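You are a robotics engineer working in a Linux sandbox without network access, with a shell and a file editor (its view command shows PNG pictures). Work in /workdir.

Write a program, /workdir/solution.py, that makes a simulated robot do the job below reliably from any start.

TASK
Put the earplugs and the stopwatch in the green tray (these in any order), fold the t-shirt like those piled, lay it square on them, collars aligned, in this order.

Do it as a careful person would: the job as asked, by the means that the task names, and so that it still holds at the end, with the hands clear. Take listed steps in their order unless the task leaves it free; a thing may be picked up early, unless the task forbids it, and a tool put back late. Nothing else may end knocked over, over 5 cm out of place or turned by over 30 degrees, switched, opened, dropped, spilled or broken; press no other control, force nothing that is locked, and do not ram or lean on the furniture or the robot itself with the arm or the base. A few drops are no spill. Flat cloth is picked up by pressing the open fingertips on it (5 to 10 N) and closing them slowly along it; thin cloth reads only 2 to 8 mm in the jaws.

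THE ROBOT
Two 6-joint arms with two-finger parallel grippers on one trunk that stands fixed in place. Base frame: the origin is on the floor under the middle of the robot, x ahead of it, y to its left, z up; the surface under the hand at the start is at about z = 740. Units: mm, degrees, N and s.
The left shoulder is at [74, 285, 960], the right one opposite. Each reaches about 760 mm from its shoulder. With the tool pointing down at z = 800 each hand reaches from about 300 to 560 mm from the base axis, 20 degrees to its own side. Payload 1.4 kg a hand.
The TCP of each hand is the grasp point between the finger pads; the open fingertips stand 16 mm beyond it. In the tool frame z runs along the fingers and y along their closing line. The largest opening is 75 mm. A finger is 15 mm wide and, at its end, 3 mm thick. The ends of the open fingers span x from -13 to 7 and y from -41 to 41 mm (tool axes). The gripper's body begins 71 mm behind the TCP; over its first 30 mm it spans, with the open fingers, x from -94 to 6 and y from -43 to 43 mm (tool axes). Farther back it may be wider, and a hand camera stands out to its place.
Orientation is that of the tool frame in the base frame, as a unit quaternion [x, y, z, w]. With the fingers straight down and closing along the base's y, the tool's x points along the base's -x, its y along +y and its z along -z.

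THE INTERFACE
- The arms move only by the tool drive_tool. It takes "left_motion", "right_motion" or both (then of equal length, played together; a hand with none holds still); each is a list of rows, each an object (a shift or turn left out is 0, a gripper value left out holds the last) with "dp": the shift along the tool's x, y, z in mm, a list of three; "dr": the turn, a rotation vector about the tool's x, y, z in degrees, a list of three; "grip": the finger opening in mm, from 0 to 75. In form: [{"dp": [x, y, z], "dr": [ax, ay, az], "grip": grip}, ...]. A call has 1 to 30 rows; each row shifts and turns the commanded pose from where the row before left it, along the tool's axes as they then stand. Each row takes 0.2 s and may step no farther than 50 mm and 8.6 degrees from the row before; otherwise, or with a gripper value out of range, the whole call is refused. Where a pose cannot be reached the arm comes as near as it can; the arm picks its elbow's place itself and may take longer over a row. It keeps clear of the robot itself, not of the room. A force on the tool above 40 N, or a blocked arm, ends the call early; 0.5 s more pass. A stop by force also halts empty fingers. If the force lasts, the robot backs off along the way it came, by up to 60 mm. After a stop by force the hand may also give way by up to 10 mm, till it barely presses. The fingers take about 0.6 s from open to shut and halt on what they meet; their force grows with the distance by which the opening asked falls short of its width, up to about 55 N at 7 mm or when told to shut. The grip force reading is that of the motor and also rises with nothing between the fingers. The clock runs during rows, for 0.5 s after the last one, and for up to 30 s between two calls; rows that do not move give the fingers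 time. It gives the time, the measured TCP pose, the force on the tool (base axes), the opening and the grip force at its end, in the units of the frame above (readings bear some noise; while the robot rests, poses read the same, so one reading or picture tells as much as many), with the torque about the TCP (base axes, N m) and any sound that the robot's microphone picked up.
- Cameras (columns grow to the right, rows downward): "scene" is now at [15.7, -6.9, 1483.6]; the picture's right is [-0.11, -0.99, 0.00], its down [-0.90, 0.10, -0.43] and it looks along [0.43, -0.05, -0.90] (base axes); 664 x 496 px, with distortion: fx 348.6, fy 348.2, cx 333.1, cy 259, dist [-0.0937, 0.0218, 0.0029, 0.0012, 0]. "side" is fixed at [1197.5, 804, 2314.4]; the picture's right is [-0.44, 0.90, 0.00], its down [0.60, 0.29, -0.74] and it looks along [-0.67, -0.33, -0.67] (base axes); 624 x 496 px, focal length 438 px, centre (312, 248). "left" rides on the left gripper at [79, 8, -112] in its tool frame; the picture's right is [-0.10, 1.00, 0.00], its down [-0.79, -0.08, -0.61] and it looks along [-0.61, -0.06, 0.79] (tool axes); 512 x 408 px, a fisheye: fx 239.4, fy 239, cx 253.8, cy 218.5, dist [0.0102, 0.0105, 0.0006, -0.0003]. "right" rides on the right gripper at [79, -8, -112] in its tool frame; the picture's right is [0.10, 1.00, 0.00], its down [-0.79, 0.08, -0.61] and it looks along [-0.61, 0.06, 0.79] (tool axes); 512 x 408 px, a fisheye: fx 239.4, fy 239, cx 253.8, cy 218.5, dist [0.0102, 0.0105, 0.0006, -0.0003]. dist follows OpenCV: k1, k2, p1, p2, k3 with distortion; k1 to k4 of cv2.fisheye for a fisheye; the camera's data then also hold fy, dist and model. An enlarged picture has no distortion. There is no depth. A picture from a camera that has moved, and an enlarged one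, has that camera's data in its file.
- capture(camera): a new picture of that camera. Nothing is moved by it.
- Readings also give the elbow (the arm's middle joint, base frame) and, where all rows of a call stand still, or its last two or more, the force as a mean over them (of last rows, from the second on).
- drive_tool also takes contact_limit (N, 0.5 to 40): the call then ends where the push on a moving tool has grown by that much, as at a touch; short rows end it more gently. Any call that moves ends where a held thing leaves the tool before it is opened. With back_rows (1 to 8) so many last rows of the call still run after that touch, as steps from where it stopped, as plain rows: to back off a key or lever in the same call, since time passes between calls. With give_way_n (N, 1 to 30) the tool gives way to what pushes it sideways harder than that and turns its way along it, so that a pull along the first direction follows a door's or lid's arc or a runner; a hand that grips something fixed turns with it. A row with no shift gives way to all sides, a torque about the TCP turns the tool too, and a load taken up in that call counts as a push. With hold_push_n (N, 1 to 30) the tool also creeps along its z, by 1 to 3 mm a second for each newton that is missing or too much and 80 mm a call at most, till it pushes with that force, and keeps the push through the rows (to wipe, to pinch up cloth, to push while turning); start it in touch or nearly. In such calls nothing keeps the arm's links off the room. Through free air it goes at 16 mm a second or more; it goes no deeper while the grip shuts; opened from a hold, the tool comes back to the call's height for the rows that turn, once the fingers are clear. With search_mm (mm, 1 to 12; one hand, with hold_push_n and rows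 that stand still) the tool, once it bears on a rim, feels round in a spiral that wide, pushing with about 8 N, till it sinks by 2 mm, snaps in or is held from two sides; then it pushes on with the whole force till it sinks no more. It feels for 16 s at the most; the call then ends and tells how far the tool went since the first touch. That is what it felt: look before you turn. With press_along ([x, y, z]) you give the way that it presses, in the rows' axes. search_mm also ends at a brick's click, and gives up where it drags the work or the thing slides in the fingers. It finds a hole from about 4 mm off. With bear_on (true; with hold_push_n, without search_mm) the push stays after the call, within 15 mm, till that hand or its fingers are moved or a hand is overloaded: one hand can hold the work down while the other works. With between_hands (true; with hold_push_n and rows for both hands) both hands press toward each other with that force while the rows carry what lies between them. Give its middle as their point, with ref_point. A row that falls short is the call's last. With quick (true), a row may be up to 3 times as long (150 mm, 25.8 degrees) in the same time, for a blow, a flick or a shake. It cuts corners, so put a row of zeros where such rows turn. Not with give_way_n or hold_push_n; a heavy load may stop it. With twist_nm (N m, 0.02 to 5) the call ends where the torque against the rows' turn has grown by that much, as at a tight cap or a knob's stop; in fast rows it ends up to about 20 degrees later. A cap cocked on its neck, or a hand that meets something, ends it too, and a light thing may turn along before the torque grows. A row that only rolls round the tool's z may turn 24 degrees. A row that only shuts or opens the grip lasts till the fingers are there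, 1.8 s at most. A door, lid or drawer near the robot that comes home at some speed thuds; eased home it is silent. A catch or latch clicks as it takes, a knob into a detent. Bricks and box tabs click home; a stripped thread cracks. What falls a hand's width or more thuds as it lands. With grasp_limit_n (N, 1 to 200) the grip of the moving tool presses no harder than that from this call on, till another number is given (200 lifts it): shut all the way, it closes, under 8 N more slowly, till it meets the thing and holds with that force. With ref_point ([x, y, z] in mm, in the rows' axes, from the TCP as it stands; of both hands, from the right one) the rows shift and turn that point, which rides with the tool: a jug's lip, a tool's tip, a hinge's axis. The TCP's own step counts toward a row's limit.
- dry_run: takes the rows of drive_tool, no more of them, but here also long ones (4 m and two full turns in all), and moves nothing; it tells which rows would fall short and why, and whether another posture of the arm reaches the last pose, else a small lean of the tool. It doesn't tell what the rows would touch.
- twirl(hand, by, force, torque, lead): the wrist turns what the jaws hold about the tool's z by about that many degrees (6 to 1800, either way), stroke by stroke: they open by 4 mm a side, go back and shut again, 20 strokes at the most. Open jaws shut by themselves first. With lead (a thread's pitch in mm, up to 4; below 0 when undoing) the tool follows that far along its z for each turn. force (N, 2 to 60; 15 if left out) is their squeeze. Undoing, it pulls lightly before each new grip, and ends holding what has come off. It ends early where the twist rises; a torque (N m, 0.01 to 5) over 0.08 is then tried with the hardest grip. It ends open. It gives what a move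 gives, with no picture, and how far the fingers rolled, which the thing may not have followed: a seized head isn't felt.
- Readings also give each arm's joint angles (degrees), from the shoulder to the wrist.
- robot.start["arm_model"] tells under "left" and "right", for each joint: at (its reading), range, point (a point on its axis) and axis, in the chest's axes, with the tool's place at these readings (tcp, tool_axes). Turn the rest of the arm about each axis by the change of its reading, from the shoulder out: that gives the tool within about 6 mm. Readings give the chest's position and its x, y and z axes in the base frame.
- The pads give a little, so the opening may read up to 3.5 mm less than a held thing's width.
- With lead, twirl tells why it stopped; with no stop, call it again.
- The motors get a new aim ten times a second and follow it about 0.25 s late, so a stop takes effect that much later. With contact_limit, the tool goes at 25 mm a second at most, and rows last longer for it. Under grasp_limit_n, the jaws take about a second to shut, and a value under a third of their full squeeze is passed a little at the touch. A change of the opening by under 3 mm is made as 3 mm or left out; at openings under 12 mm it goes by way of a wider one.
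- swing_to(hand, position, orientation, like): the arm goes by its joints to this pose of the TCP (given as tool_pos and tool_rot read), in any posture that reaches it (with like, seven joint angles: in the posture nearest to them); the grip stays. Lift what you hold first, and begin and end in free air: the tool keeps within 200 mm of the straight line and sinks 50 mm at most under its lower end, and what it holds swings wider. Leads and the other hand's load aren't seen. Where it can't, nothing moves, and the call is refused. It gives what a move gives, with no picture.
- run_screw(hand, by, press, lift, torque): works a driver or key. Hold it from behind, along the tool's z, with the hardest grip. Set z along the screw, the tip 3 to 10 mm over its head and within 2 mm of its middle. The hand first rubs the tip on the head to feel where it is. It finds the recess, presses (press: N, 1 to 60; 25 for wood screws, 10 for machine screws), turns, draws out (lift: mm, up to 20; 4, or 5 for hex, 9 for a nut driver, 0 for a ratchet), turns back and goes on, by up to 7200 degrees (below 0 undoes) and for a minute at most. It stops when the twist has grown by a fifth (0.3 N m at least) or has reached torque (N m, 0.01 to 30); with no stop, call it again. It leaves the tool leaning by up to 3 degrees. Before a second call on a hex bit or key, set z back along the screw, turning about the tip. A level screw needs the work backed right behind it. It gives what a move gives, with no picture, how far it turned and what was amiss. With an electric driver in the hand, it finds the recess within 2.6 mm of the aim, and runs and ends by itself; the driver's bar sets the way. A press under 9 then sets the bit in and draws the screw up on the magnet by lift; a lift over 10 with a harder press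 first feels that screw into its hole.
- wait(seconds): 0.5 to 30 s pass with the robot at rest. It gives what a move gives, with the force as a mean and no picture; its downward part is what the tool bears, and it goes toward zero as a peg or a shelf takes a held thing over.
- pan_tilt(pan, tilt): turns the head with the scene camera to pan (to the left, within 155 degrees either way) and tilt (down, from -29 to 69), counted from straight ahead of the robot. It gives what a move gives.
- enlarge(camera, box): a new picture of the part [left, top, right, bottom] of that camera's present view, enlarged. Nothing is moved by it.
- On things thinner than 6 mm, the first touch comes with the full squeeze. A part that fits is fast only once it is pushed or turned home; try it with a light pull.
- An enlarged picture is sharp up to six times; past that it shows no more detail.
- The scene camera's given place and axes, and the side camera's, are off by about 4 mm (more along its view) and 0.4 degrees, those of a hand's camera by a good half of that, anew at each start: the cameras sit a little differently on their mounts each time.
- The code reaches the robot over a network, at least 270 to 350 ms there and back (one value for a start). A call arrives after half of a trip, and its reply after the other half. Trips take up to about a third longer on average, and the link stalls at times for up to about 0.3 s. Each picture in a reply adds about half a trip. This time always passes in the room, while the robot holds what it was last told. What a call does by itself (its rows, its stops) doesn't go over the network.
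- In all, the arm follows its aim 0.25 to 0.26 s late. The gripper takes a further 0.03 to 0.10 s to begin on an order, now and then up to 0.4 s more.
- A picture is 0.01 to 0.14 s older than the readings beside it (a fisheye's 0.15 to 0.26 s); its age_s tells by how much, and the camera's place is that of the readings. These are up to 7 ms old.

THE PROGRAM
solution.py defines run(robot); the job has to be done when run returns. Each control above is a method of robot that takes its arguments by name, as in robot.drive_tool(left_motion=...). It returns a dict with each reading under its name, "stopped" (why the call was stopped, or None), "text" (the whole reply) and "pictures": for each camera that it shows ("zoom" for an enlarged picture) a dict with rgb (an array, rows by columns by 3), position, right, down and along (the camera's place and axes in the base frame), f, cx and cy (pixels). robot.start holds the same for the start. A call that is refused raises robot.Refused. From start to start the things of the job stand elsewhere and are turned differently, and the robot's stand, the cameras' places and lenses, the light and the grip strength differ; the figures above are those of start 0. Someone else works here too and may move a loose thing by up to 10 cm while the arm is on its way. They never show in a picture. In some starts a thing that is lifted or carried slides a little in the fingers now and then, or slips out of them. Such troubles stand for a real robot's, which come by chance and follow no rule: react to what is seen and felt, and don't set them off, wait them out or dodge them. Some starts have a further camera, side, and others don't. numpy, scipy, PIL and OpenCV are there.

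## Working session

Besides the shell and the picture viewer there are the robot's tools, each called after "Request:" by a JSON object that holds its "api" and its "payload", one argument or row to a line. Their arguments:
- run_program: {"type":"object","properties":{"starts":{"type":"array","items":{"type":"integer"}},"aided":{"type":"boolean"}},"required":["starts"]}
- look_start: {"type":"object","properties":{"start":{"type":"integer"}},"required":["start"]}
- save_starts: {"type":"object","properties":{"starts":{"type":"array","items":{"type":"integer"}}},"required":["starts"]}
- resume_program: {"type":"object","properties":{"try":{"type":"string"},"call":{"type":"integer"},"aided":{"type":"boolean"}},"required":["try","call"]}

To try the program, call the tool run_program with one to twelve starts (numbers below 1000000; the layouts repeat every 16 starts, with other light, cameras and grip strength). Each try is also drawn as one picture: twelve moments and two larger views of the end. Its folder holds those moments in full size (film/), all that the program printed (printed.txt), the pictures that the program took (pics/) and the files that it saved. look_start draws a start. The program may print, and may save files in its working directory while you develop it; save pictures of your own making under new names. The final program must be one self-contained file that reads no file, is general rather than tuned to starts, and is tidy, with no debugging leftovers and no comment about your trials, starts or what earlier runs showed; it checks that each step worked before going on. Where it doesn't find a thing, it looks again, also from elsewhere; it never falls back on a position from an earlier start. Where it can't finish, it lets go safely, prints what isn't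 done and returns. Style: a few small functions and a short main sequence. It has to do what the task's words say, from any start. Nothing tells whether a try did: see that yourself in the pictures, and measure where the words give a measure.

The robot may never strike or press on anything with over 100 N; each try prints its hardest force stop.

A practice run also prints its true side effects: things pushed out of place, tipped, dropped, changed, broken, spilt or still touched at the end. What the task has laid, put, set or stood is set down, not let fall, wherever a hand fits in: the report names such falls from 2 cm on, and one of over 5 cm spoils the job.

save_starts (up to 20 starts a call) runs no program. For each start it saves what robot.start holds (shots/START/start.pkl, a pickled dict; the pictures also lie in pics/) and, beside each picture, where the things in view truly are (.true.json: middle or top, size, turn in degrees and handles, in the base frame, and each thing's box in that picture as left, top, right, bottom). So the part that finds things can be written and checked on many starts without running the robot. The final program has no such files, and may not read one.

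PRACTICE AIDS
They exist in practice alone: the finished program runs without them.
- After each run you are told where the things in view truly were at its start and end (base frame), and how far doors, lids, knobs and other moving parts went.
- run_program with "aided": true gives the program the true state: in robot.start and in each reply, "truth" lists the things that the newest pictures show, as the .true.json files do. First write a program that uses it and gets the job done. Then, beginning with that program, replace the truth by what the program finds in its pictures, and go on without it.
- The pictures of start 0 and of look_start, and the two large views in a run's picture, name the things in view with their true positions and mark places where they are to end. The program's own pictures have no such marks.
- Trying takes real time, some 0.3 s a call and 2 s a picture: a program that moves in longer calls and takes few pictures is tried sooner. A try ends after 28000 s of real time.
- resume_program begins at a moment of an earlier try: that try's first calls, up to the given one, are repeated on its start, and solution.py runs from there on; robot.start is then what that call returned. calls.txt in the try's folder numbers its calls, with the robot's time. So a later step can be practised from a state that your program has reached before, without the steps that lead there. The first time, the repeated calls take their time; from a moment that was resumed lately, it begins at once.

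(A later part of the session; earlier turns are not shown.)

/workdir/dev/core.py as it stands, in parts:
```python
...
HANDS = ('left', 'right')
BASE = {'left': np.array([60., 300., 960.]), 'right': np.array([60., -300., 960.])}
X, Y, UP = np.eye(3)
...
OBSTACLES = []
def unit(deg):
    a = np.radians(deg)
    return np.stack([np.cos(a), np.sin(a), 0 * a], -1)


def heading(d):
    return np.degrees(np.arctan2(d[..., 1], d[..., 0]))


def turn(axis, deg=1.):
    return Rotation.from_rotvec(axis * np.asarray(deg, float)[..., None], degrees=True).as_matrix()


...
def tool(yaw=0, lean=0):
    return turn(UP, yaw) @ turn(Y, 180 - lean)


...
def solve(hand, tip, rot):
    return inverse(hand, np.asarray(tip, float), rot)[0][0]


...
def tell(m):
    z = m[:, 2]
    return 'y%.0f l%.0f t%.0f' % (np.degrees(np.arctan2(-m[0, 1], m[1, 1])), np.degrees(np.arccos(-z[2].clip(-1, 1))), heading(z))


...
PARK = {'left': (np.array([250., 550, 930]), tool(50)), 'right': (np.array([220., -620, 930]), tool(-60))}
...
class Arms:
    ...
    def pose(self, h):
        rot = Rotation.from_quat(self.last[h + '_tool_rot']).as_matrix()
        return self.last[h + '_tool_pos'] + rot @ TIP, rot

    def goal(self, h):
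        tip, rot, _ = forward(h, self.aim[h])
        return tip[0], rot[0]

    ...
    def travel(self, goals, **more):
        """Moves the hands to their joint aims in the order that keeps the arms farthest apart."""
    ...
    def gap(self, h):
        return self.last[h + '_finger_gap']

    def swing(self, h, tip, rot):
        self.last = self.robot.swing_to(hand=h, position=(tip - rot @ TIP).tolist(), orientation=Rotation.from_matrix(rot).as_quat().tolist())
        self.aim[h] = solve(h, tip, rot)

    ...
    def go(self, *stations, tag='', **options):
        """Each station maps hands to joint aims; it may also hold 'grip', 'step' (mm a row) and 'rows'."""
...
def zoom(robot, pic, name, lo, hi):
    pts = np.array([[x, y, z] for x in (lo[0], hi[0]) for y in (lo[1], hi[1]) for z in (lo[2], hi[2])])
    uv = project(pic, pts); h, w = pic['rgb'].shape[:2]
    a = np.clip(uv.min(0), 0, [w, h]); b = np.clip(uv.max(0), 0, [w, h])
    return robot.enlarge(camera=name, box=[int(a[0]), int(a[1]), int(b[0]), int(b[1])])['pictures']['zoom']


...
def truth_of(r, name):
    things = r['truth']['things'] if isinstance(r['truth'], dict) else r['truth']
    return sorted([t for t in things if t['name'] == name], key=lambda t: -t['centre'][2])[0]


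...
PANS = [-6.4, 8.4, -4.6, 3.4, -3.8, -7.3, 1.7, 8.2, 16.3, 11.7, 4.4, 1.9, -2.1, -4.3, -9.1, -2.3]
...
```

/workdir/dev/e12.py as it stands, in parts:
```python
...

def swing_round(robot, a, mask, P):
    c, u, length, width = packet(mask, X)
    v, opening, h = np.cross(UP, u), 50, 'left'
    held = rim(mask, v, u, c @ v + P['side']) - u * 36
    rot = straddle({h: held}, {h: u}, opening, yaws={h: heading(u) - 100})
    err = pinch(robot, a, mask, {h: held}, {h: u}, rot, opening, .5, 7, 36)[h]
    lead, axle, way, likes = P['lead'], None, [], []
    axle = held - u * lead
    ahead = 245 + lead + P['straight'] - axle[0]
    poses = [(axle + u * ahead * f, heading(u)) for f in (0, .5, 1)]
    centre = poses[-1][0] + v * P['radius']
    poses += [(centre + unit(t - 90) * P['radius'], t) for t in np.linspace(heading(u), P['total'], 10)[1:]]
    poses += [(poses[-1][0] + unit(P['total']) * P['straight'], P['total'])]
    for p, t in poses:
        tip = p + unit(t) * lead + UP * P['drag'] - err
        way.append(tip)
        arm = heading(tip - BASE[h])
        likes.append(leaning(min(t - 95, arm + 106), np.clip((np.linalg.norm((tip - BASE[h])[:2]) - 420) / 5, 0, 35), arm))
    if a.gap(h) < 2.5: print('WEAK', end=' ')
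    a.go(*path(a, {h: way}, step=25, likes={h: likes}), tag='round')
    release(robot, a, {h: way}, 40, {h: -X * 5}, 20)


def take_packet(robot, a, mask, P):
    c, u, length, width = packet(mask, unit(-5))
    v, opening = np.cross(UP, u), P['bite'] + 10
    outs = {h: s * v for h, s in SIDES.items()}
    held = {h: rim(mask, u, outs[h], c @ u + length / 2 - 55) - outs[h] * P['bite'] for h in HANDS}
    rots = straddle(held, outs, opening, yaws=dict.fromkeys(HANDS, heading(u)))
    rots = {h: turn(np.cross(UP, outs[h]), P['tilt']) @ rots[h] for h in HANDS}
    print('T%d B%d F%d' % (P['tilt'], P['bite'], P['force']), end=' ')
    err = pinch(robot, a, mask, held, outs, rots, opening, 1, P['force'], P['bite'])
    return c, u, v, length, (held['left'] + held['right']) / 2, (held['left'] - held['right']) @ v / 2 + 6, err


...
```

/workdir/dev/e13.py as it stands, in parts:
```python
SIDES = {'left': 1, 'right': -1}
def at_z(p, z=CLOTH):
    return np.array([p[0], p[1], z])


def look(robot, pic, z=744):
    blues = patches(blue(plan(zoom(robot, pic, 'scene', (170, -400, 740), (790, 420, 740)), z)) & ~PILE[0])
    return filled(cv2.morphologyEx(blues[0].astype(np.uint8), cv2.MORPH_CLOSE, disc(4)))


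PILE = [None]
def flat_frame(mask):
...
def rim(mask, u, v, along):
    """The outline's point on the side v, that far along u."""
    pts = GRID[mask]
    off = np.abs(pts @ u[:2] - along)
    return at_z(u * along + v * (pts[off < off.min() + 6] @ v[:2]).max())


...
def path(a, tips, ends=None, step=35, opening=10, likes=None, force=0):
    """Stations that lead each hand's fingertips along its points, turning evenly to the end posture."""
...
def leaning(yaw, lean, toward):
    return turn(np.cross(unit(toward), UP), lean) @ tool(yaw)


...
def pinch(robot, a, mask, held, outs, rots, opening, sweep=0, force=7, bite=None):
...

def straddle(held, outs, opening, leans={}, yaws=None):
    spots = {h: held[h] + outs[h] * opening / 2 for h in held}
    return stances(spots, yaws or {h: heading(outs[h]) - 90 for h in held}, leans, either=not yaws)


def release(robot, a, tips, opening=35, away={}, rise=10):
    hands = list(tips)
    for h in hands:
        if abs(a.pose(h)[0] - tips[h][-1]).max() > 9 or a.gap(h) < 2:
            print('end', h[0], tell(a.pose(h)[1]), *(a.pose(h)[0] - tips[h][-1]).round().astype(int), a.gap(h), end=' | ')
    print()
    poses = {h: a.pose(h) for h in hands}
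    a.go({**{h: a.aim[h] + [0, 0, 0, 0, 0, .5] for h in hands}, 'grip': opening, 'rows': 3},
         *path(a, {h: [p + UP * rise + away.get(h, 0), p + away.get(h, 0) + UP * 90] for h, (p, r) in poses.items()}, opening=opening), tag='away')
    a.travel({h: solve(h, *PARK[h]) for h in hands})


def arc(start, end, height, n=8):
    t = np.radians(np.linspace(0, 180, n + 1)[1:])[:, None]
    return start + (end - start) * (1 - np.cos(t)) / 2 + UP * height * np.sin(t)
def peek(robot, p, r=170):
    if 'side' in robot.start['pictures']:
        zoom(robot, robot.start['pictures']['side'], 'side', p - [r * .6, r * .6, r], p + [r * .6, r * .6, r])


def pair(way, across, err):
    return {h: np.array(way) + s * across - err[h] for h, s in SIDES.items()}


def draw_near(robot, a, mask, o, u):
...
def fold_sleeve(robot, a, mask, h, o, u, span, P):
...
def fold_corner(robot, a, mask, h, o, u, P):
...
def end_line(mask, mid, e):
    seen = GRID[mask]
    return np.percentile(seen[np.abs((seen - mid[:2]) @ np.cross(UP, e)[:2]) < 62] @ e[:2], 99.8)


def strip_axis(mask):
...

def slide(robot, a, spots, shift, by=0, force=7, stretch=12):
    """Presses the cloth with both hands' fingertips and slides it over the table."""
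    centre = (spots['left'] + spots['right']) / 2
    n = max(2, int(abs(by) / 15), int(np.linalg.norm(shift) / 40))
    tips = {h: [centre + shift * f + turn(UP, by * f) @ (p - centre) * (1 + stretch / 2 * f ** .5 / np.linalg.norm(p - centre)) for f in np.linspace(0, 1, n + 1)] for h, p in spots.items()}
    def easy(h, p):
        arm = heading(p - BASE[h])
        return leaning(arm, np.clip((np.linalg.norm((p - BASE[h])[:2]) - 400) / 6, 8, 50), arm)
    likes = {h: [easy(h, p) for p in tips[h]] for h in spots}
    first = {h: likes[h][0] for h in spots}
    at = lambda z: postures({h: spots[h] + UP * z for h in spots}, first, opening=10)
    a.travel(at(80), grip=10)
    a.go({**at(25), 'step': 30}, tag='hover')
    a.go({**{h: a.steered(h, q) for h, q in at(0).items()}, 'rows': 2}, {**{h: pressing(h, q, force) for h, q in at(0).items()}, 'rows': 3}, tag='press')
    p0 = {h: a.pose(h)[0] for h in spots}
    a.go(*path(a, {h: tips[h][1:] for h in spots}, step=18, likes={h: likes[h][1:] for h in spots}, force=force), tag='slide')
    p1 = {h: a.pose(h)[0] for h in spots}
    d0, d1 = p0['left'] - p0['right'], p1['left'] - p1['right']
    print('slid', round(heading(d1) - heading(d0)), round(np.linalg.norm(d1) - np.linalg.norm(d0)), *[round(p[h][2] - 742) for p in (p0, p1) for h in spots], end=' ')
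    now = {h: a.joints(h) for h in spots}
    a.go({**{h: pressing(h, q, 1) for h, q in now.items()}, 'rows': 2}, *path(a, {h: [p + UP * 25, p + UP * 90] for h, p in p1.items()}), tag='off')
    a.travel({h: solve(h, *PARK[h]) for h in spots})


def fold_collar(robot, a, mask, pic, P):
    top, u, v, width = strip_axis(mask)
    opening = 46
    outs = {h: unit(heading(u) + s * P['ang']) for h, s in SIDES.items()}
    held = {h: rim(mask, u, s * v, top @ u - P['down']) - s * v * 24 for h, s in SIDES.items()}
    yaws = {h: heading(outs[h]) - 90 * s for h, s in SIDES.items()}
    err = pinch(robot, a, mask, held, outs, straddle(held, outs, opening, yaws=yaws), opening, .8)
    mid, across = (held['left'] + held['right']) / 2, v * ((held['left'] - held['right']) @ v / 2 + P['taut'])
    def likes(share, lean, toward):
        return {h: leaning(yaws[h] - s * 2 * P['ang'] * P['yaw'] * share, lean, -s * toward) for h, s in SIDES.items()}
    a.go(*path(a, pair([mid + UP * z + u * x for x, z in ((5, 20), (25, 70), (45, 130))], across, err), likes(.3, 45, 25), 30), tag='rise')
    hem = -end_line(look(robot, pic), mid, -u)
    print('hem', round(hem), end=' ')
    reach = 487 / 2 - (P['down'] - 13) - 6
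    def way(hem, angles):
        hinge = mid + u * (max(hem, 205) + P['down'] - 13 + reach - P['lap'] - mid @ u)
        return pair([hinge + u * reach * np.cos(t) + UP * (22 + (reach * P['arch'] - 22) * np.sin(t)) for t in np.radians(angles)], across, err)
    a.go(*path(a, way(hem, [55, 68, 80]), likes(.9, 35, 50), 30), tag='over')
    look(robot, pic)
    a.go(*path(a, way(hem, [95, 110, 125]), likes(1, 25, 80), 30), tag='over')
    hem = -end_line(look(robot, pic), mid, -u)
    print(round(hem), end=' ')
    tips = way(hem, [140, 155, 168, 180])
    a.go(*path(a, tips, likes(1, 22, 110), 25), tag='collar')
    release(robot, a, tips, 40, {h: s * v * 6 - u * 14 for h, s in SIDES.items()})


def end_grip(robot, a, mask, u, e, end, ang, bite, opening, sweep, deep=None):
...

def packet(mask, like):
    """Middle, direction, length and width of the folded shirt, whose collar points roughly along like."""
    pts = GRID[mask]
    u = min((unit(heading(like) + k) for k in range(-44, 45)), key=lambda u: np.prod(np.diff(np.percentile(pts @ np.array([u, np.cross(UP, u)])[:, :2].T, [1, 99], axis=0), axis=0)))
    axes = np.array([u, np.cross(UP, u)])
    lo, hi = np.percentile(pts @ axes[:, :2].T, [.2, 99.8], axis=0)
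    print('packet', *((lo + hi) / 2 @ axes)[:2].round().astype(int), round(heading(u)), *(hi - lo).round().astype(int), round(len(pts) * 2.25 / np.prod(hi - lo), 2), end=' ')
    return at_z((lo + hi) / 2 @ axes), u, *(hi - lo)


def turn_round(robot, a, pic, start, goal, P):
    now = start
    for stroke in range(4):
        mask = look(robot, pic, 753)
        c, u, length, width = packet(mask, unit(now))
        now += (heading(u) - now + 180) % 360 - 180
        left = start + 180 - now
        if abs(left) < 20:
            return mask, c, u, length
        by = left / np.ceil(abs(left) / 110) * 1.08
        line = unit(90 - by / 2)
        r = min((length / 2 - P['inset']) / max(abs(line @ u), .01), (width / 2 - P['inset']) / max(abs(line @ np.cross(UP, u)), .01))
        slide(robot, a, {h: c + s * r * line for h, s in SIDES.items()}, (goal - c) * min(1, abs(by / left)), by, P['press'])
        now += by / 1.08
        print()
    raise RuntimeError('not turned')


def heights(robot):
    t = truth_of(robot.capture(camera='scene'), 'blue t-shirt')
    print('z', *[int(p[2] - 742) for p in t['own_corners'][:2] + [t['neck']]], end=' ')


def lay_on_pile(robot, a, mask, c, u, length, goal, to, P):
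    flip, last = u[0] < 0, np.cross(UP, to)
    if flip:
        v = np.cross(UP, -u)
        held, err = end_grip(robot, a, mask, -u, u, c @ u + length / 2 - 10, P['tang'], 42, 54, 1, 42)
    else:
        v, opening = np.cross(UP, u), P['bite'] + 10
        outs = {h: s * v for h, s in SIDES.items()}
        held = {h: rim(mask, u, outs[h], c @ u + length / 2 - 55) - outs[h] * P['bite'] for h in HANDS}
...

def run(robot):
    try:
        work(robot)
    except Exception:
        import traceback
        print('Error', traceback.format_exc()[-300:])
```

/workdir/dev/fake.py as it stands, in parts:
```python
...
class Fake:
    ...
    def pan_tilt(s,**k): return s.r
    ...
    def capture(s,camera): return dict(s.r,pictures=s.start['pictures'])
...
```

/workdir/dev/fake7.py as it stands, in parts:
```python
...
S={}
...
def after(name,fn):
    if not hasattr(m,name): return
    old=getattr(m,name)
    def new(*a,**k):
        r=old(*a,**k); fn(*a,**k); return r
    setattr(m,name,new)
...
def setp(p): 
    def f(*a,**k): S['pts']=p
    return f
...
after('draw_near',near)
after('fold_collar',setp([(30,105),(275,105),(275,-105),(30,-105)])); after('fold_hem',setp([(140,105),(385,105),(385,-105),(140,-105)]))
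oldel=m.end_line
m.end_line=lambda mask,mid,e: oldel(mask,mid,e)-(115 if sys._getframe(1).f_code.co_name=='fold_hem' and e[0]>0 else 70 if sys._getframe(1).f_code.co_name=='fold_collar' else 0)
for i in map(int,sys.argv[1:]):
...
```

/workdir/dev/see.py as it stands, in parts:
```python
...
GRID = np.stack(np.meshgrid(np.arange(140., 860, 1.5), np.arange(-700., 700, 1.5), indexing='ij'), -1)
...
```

View /workdir/view/a.png

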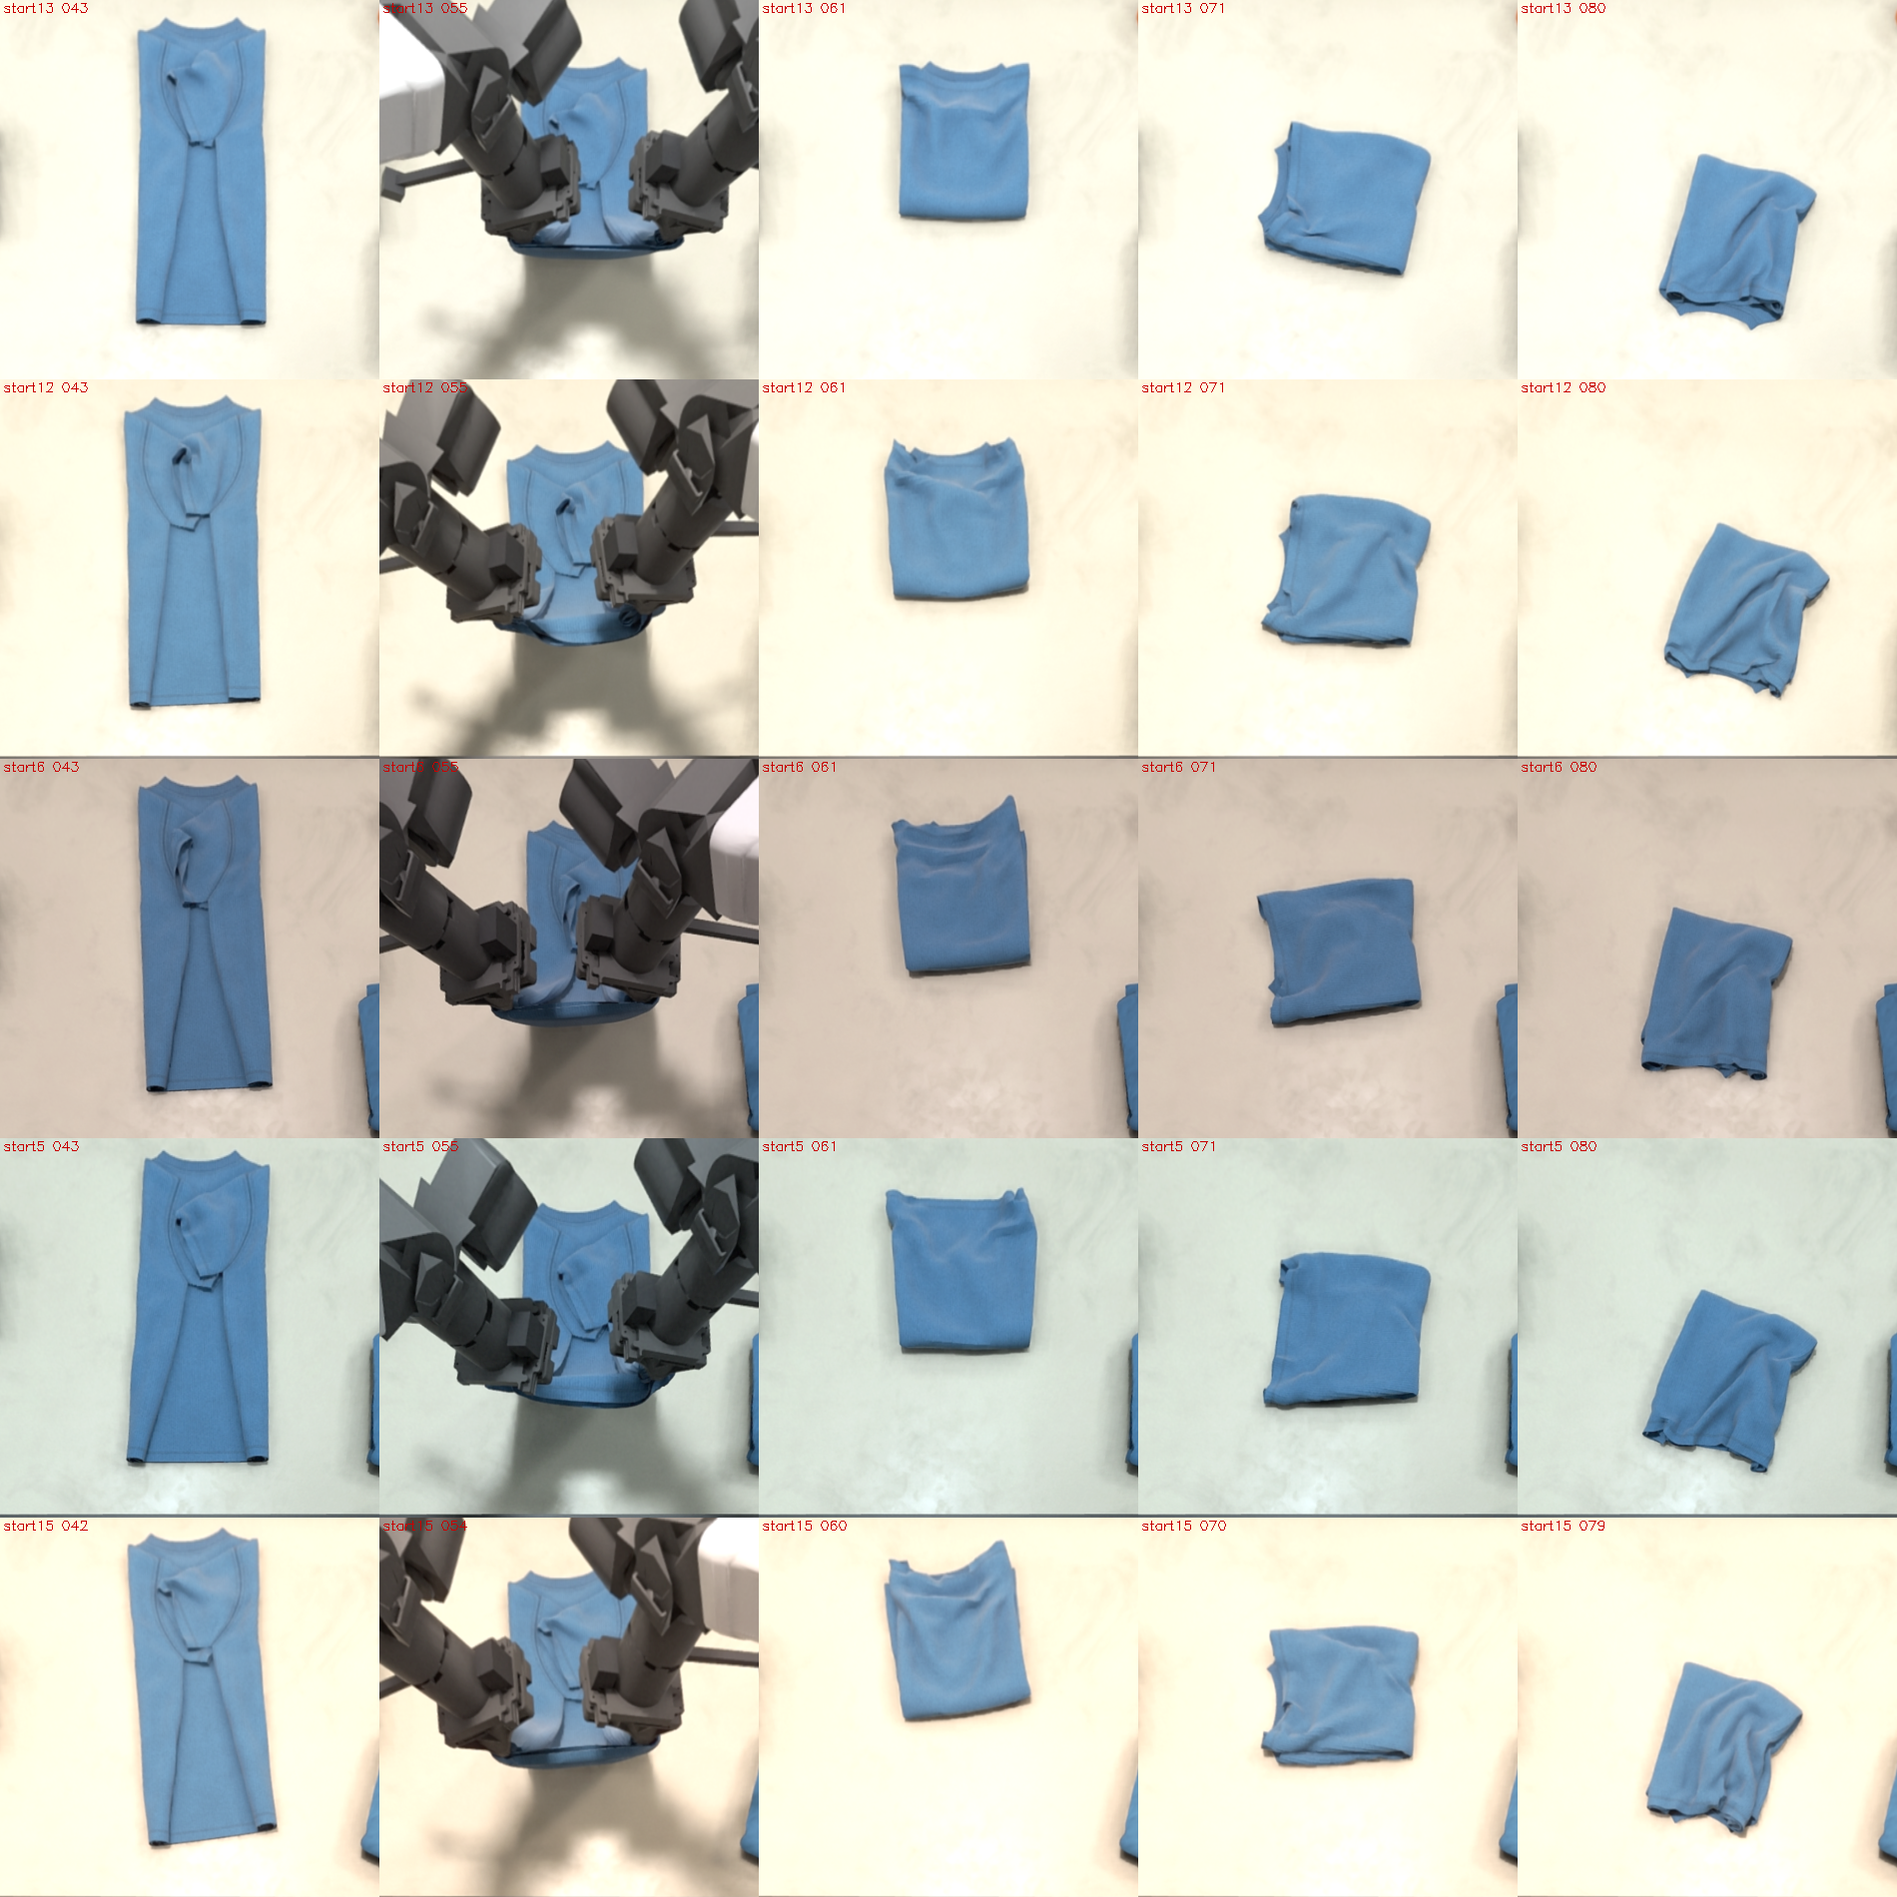

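View /workdir/view/c.png

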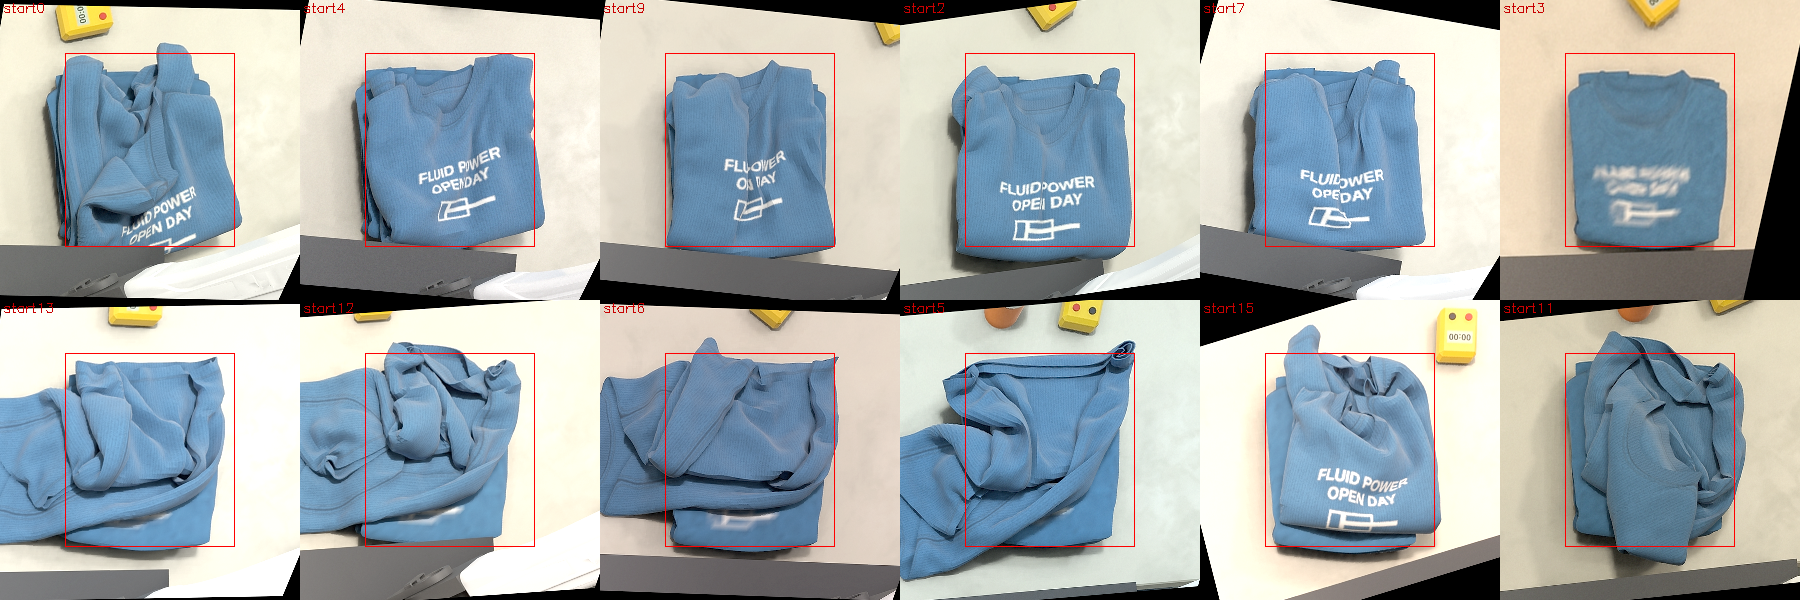

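```bash
cd /workdir; python - <<'EOF'
s=open('dev/e13.py').read(); o=open('dev/e12.py').read()
cut=lambda t,a,b:t[t.index(a):t.index(b)]
head=s[:s.index('def slide')]
old=cut(head,'def release','def arc')
head=head.replace(old,'''def release(robot, a, tips, opening=35, away={}, rise=10):
    hands = list(tips)
    for h in hands:
        if abs(a.pose(h)[0] - tips[h][-1]).max() > 12 or a.gap(h) < 2:
            print('end', h[0], tell(a.pose(h)[1]), *(a.pose(h)[0] - tips[h][-1]).round().astype(int), a.gap(h), end=' | ')
    print()
    poses = {h: a.pose(h) for h in hands}
    a.go({**{h: a.aim[h] + [0, 0, 0, 0, 0, .5] for h in hands}, 'grip': 16, 'rows': 2},
         *[{**step, 'grip': opening} for step in path(a, {h: [p + UP * rise + away.get(h, 0), p + 1.3 * away.get(h, 0) + UP * 90] for h, (p, r) in poses.items()}, step=18, opening=opening)[:1]],
         *path(a, {h: [p + 1.3 * away.get(h, 0) + UP * 90] for h, (p, r) in poses.items()}, opening=opening), tag='away')
    a.travel({h: solve(h, *PARK[h]) for h in hands})


''')
head=head.replace('''def straddle(held, outs, opening, leans={}, yaws=None):
    spots = {h: held[h] + outs[h] * opening / 2 for h in held}''','''def straddle(held, outs, opening, leans={}, yaws=None):
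    spots = {h: held[h] + outs[h] * opening / 4 for h in held}''')
body='''
def fold_collar(robot, a, mask, pic, P):
    top, u, v, width = strip_axis(mask)
    opening = 46
    outs = {h: unit(heading(u) + s * P['ang']) for h, s in SIDES.items()}
    held = {h: rim(mask, u, s * v, top @ u - P['down']) - s * v * 24 for h, s in SIDES.items()}
    yaws = {h: heading(outs[h]) - 90 * s for h, s in SIDES.items()}
    err = pinch(robot, a, mask, held, outs, straddle(held, outs, opening, yaws=yaws), opening, .8)
    mid, across = (held['left'] + held['right']) / 2, v * ((held['left'] - held['right']) @ v / 2 + P['taut'])
    def likes(share, lean, toward):
        return {h: leaning(yaws[h] - s * 2 * P['ang'] * P['yaw'] * share, lean, -s * toward) for h, s in SIDES.items()}
    a.go(*path(a, pair([mid + UP * z + u * x for x, z in ((5, 20), (25, 70), (45, 130))], across, err), likes(.3, 45, 25), 30), tag='rise')
    reach = 487 / 2 - (P['down'] - 13) - 6
    def way(places):
        hem = -end_line(look(robot, pic), mid, -u)
        print('hem', round(hem), end=' ')
        hinge = mid + u * (max(hem, 205) + P['down'] - 13 + reach - P['lap'] - mid @ u)
        return pair([hinge + u * x + UP * z for x, z in places], across, err)
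    a.go(*path(a, way([(x, P['low']) for x in (130, 80, 30, -20, -70, -110)]), likes(1, 28, 70), 30), tag='over')
    rise = np.arcsin(P['late'] / reach)
    a.go(*path(a, way([(-145, (P['low'] + P['late']) / 2), (-reach * np.cos(rise), P['late'] + 8)]), likes(1, 25, 90), 25), tag='over')
    tips = way([(-reach * np.cos(t), max(22, 8 + reach * np.sin(t))) for t in rise * np.array([.9, .6, .3, 0])])
    a.go(*path(a, tips, likes(1, 22, 110), 25), tag='collar')
    release(robot, a, tips, 36, {h: s * v * 12 - u * 18 for h, s in SIDES.items()}, 5)


'''+cut(s,'def packet','def turn_round')+cut(o,'def swing_round','def take_packet')+cut(s,'def heights','def lay_on_pile')+'''
def carry(robot, a, mask, like, side, goal, to, P):
    c, u, length, width = packet(mask, like)
    v, last, opening = side * np.cross(UP, u), side * np.cross(UP, to), P['bite'] + 10
    outs = {h: s * v for h, s in SIDES.items()}
    held = {h: rim(mask, u, outs[h], c @ u + length / 2 - P['from']) - outs[h] * P['bite'] for h in HANDS}
    print('span', round((held['left'] - held['right']) @ v + 2 * P['bite']), end=' ')
    err = pinch(robot, a, mask, held, outs, straddle(held, outs, opening, yaws=dict.fromkeys(HANDS, heading(v) - 90)), opening, .85, 7, P['bite'])
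    mid, half = (held['left'] + held['right']) / 2, (held['left'] - held['right']) @ v / 2 + P['pull']
    hang = (mid - c) @ u + length / 2
    end = goal + to * (hang - length / 2) + last * ((mid - c) @ v)
    def tips(way, share=1):
        out = {h: np.array([p + s * w * half for p, w in way]) - err[h] * [share, share, 1] for h, s in SIDES.items()}
        for i, p in enumerate(out['left']):
            back = np.array([-.3, .9, 0]) * max(0, np.linalg.norm(p - BASE['left']) - 770) / .9
            out['left'][i] += back; out['right'][i] += back
        return out
    def likes(pitch, left, right):
        return {h: turn(UP, heading(last) % 360 - 90) @ turn(X, roll) @ tool(0, pitch * side) for h, roll in (('left', -left), ('right', right))}
    up = [(mid - u * hang * x + UP * (hang * z + 20), v) for x, z in ((0, 0), (.12, .3), (.3, .58), (.5, .85), (.6, 1.2))]
    start = end - to * (hang - 5) + UP * (hang + 25)
    start += to * max(0, 192 + half * abs(last[0]) - start[0])
    by = (heading(last) - heading(v) + 180) % 360 - 180
    over = [(up[-1][0] + (start - up[-1][0]) * [f ** 3, f, f] + UP * 30 * (f < 1), unit(heading(v) + by * min(1, (1.5 if side > 0 else 1) * f))) for f in (.15, .3, .45, .6, .8, .97, 1)]
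    down = [(end - to * hang * x + UP * (hang * z + 20), last) for x, z in ((.88, .88), (.74, .76), (.55, .6), (.36, .41), (.17, .2), (0, 0))]
    a.go(*path(a, tips(up), None, 40), tag='lift')
    heights(robot)
    a.go(*path(a, tips(over), likes(10, 35, 5) if side > 0 else likes(0, 15, 15), 30), {'rows': 3}, tag='carry')
    print('over', *[' '.join(map(str, (tell(a.pose(h)[1]), a.gap(h), '|'))) for h in HANDS], end=' ')
    peek(robot, start - UP * 120)
    a.go(*path(a, tips(down), likes(25, 45, 20) if side > 0 else likes(10, 15, 15), 30), tag='lay')
    release(robot, a, tips(down), 36, {h: s * last * P['iron'] for h, s in SIDES.items()}, 4)


def work(robot):
    a = Arms(robot)
    k = PANS.index(robot.start['head pan, tilt'][0])
    pile = truth_of(robot.start, 'folded blue t-shirt')
    pu = unit(pile['yaw'] + 90)
    d = GRID - pile['centre'][:2]
    PILE[0] = (np.abs(d @ pu[:2]) < 150) & (d @ np.cross(UP, pu)[:2] < 112)
    OBSTACLES.append((np.array(pile['centre'][:2]), np.array([130, 120]), 785))
    i = [0, 4, 9, 2, 7, 3, 13, 12, 6, 5, 15, 11].index(k)
    twice = i % 2 == 0
    P = {'fold': 108, 'du': 12, 'high': .52, 'flap': 80, 'down': 34, 'ang': 55, 'yaw': .7, 'taut': 4, 'lap': 4, 'low': (70, 95)[i // 2 % 2], 'late': (95, 120)[i // 4 % 2],
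         'bite': 38, 'from': 55, 'pull': (5, 11)[i // 6], 'iron': 24, 'side': 0, 'lead': 150, 'radius': 45, 'straight': 30, 'total': 205, 'drag': 8}
    print(twice, *[f'{k}={P[k]}' for k in ('low', 'late', 'pull')])
    for h in HANDS:
        a.swing(h, *PARK[h])
    robot.pan_tilt(pan=0, tilt=62)
    pic = robot.capture(camera='scene')['pictures']['scene']
    mask = look(robot, pic)
    o, u, v, span = flat_frame(mask)
    if o[0] > 205:
        draw_near(robot, a, mask, o, u)
        mask = look(robot, pic)
        o, u, v, span = flat_frame(mask)
    for h in HANDS:
        fold_sleeve(robot, a, mask, h, o, u, span, P)
        mask = look(robot, pic)
        if fold_corner(robot, a, mask, h, o, u, P):
            mask = look(robot, pic)
    fold_collar(robot, a, mask, pic, P)
    if twice:
        like = unit(-85)
        carry(robot, a, look(robot, pic, 753), -X, -1, at_z([420, 20]), like, P)
    else:
        like = unit(-10)
        swing_round(robot, a, look(robot, pic, 753), P)
    carry(robot, a, look(robot, pic, 753), like, 1, at_z(pile['centre'], 783), pu, P)
    c = np.array(pile['centre'])
    zoom(robot, pic, 'scene', c - [170, 170, 30], c + [170, 170, 30])


'''+s[s.index('def run('):]
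open('dev/e14.py','w').write(head+body)
f=open('dev/fake7.py').read()
f=f.replace("oldel=m.end_line","""def carried(robot,a,mask,like,side,goal,to,P):
    S.update(o=goal[:2],t=m.heading(to),pts=[(120,105),(120,-105),(-120,-105),(-120,105)])
after('carry',carried)
def swung(*a): S.update(o=np.array([335,S['o'][1]+10]),t=-12,pts=[(120,105),(120,-105),(-120,-105),(-120,105)])
after('swing_round',swung)
oldel=m.end_line""").replace("sys._getframe(1).f_code.co_name=='fold_collar'","sys._getframe(1).f_code.co_name in('fold_collar','way')").replace("setp([(30,105),(275,105),(275,-105),(30,-105)])","setp([(100,105),(340,105),(340,-105),(100,-105)])")
open('dev/fake7.py','w').write(f)
EOF
cat dev/core.py dev/see.py dev/e14.py > solution.py
cd /tmp; (python /workdir/dev/fake7.py 0 9 7 13 6 15 > /tmp/f1.txt &  python /workdir/dev/fake7.py 4 2 5 11 > /tmp/f2.txt; wait); cat /tmp/f1.txt /tmp/f2.txt | sed -E 's/[lr] e 0 0 0 at [-0-9 ]+\|//g'
```

```text
== 0
True low=70 late=95 pull=5
 gap 4 
line 103 0  gap 4 
line 103 0 strip 207 2.0 2.1 top 682   gap 4 4 hem 252 hem 252 hem 252 
packet 405 -72 -180 244 216 0.97 span 212 s+0 s+0   gap 4 4 over y82 l30 t-7 4 | y90 l40 t65 4 | 
packet 420 20 -86 242 211 1.0 span 211 s+0 s+0   gap 4 4 over y10 l75 t-112 4 | y2 l10 t20 4 | end l y-5 l61 t-54 -4 2 -13 4 | 
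T 140
== 9
True low=95 late=95 pull=5
 gap 4 
line 103 0  gap 4 
line 103 0 strip 207 2.0 2.1 top 688   gap 4 4 hem 257 hem 257 hem 257 
packet 405 78 -180 244 216 0.97 span 212 s+0 s+0   gap 4 4 over y82 l30 t-7 4 | y90 l39 t66 4 | 
packet 420 20 -86 242 211 1.0 span 211 s+0 s+0   gap 4 4 over y7 l36 t-66 4 | y6 l14 t20 4 | 
T 136
== 7
True low=70 late=120 pull=5
 gap 4 
line 103 0  gap 4 
line 104 -1 strip 206 2.0 2.0 top 684   gap 4 4 hem 253 hem 253 hem 253 
packet 405 -21 -179 242 211 1.0 span 210 s+0 s+0   gap 4 4 over y86 l39 t-15 4 | y93 l38 t61 4 | 
packet 420 20 -86 242 211 1.0 span 211 s+0 s+0   gap 4 4 over y-4 l52 t-106 4 | y11 l10 t28 4 | 
T 136
== 13
True low=95 late=120 pull=11
 gap 4 
line 103 0  gap 4 
line 103 0 strip 207 2.0 2.1 top 682   gap 4 4 hem 252 hem 252 hem 252 
packet 405 -72 -180 244 216 0.97 span 212 s+0 s+0   gap 4 4 over y83 l24 t-9 4 | y90 l42 t63 4 | 
packet 420 20 -86 242 211 1.0 span 211 s+0 s+0   gap 4 4 over y-18 l67 t-103 4 | y-1 l10 t28 4 | 
T 140
== 6
True low=70 late=95 pull=11
 gap 4 
line 103 0  gap 4 
line 103 0 strip 207 2.0 2.1 top 688   gap 4 4 hem 257 hem 257 hem 257 
packet 405 78 -180 244 216 0.97 span 212 s+0 s+0   gap 4 4 over y83 l24 t-9 4 | y90 l39 t64 4 | 
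packet 420 20 -86 242 211 1.0 span 211 s+0 s+0   gap 4 4 over y2 l38 t-70 4 | y1 l14 t16 4 | 
T 136
== 15
True low=95 late=95 pull=11
 gap 4 
line 103 0  gap 4 
line 103 0 strip 207 2.0 2.1 top 688   gap 4 4 hem 257 hem 257 hem 257 
packet 405 78 -180 244 216 0.97 span 212 s+0 s+0   gap 4 4 over y83 l24 t-9 4 | y90 l39 t64 4 | 
packet 420 20 -86 242 211 1.0 span 211 s+0 s+0   gap 4 4 over y-17 l38 t-90 4 | y-17 l10 t8 4 | 
T 136
== 4
False low=70 late=95 pull=5
 gap 4 
line 103 0  gap 4 
line 104 -1 strip 206 2.0 2.0 top 684   gap 4 4 hem 253 hem 253 hem 253 
packet 405 -21 1 242 211 1.0 s+0  gap 4 
packet 335 -19 -11 242 212 1.0 span 211 s+0 s+0   gap 4 4 over y-5 l49 t-104 4 | y4 l12 t22 4 | 
T 133
== 2
False low=95 late=95 pull=5
 gap 4 
line 103 0  gap 4 
line 103 0 strip 207 2.0 2.1 top 682   gap 4 4 hem 252 hem 252 hem 252 
packet 405 -72 0 244 216 0.97 s+0  gap 4 
packet 335 -69 -11 242 212 1.0 span 211 s+0 s+0   gap 4 4 over y-29 l54 t-97 4 | y-8 l12 t22 4 | 
T 136
== 5
False low=70 late=95 pull=11
  gap 4 4 
 gap 4 
line 103 0  gap 4 
line 104 -1 strip 206 2.0 1.9 top 684   gap 4 4 hem 254 hem 254 hem 254 
packet 405 -21 1 242 211 1.0 s+0  gap 4 
packet 335 -19 -11 242 212 1.0 span 211 s+0 s+0   gap 4 4 over y-6 l43 t-78 4 | y-5 l10 t24 4 | 
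T 151
== 11
False low=95 late=95 pull=11
  gap 4 4 
 gap 4 
line 103 0  gap 4 
line 103 0 strip 207 2.0 2.1 top 688   gap 4 4 hem 258 hem 258 hem 258 
packet 405 78 0 244 216 0.97 s+0  gap 4 
packet 335 82 -11 242 212 1.0 span 211 s+0 s+0   gap 4 4 over y-6 l38 t-80 4 | y-6 l10 t21 4 | 
T 152
```

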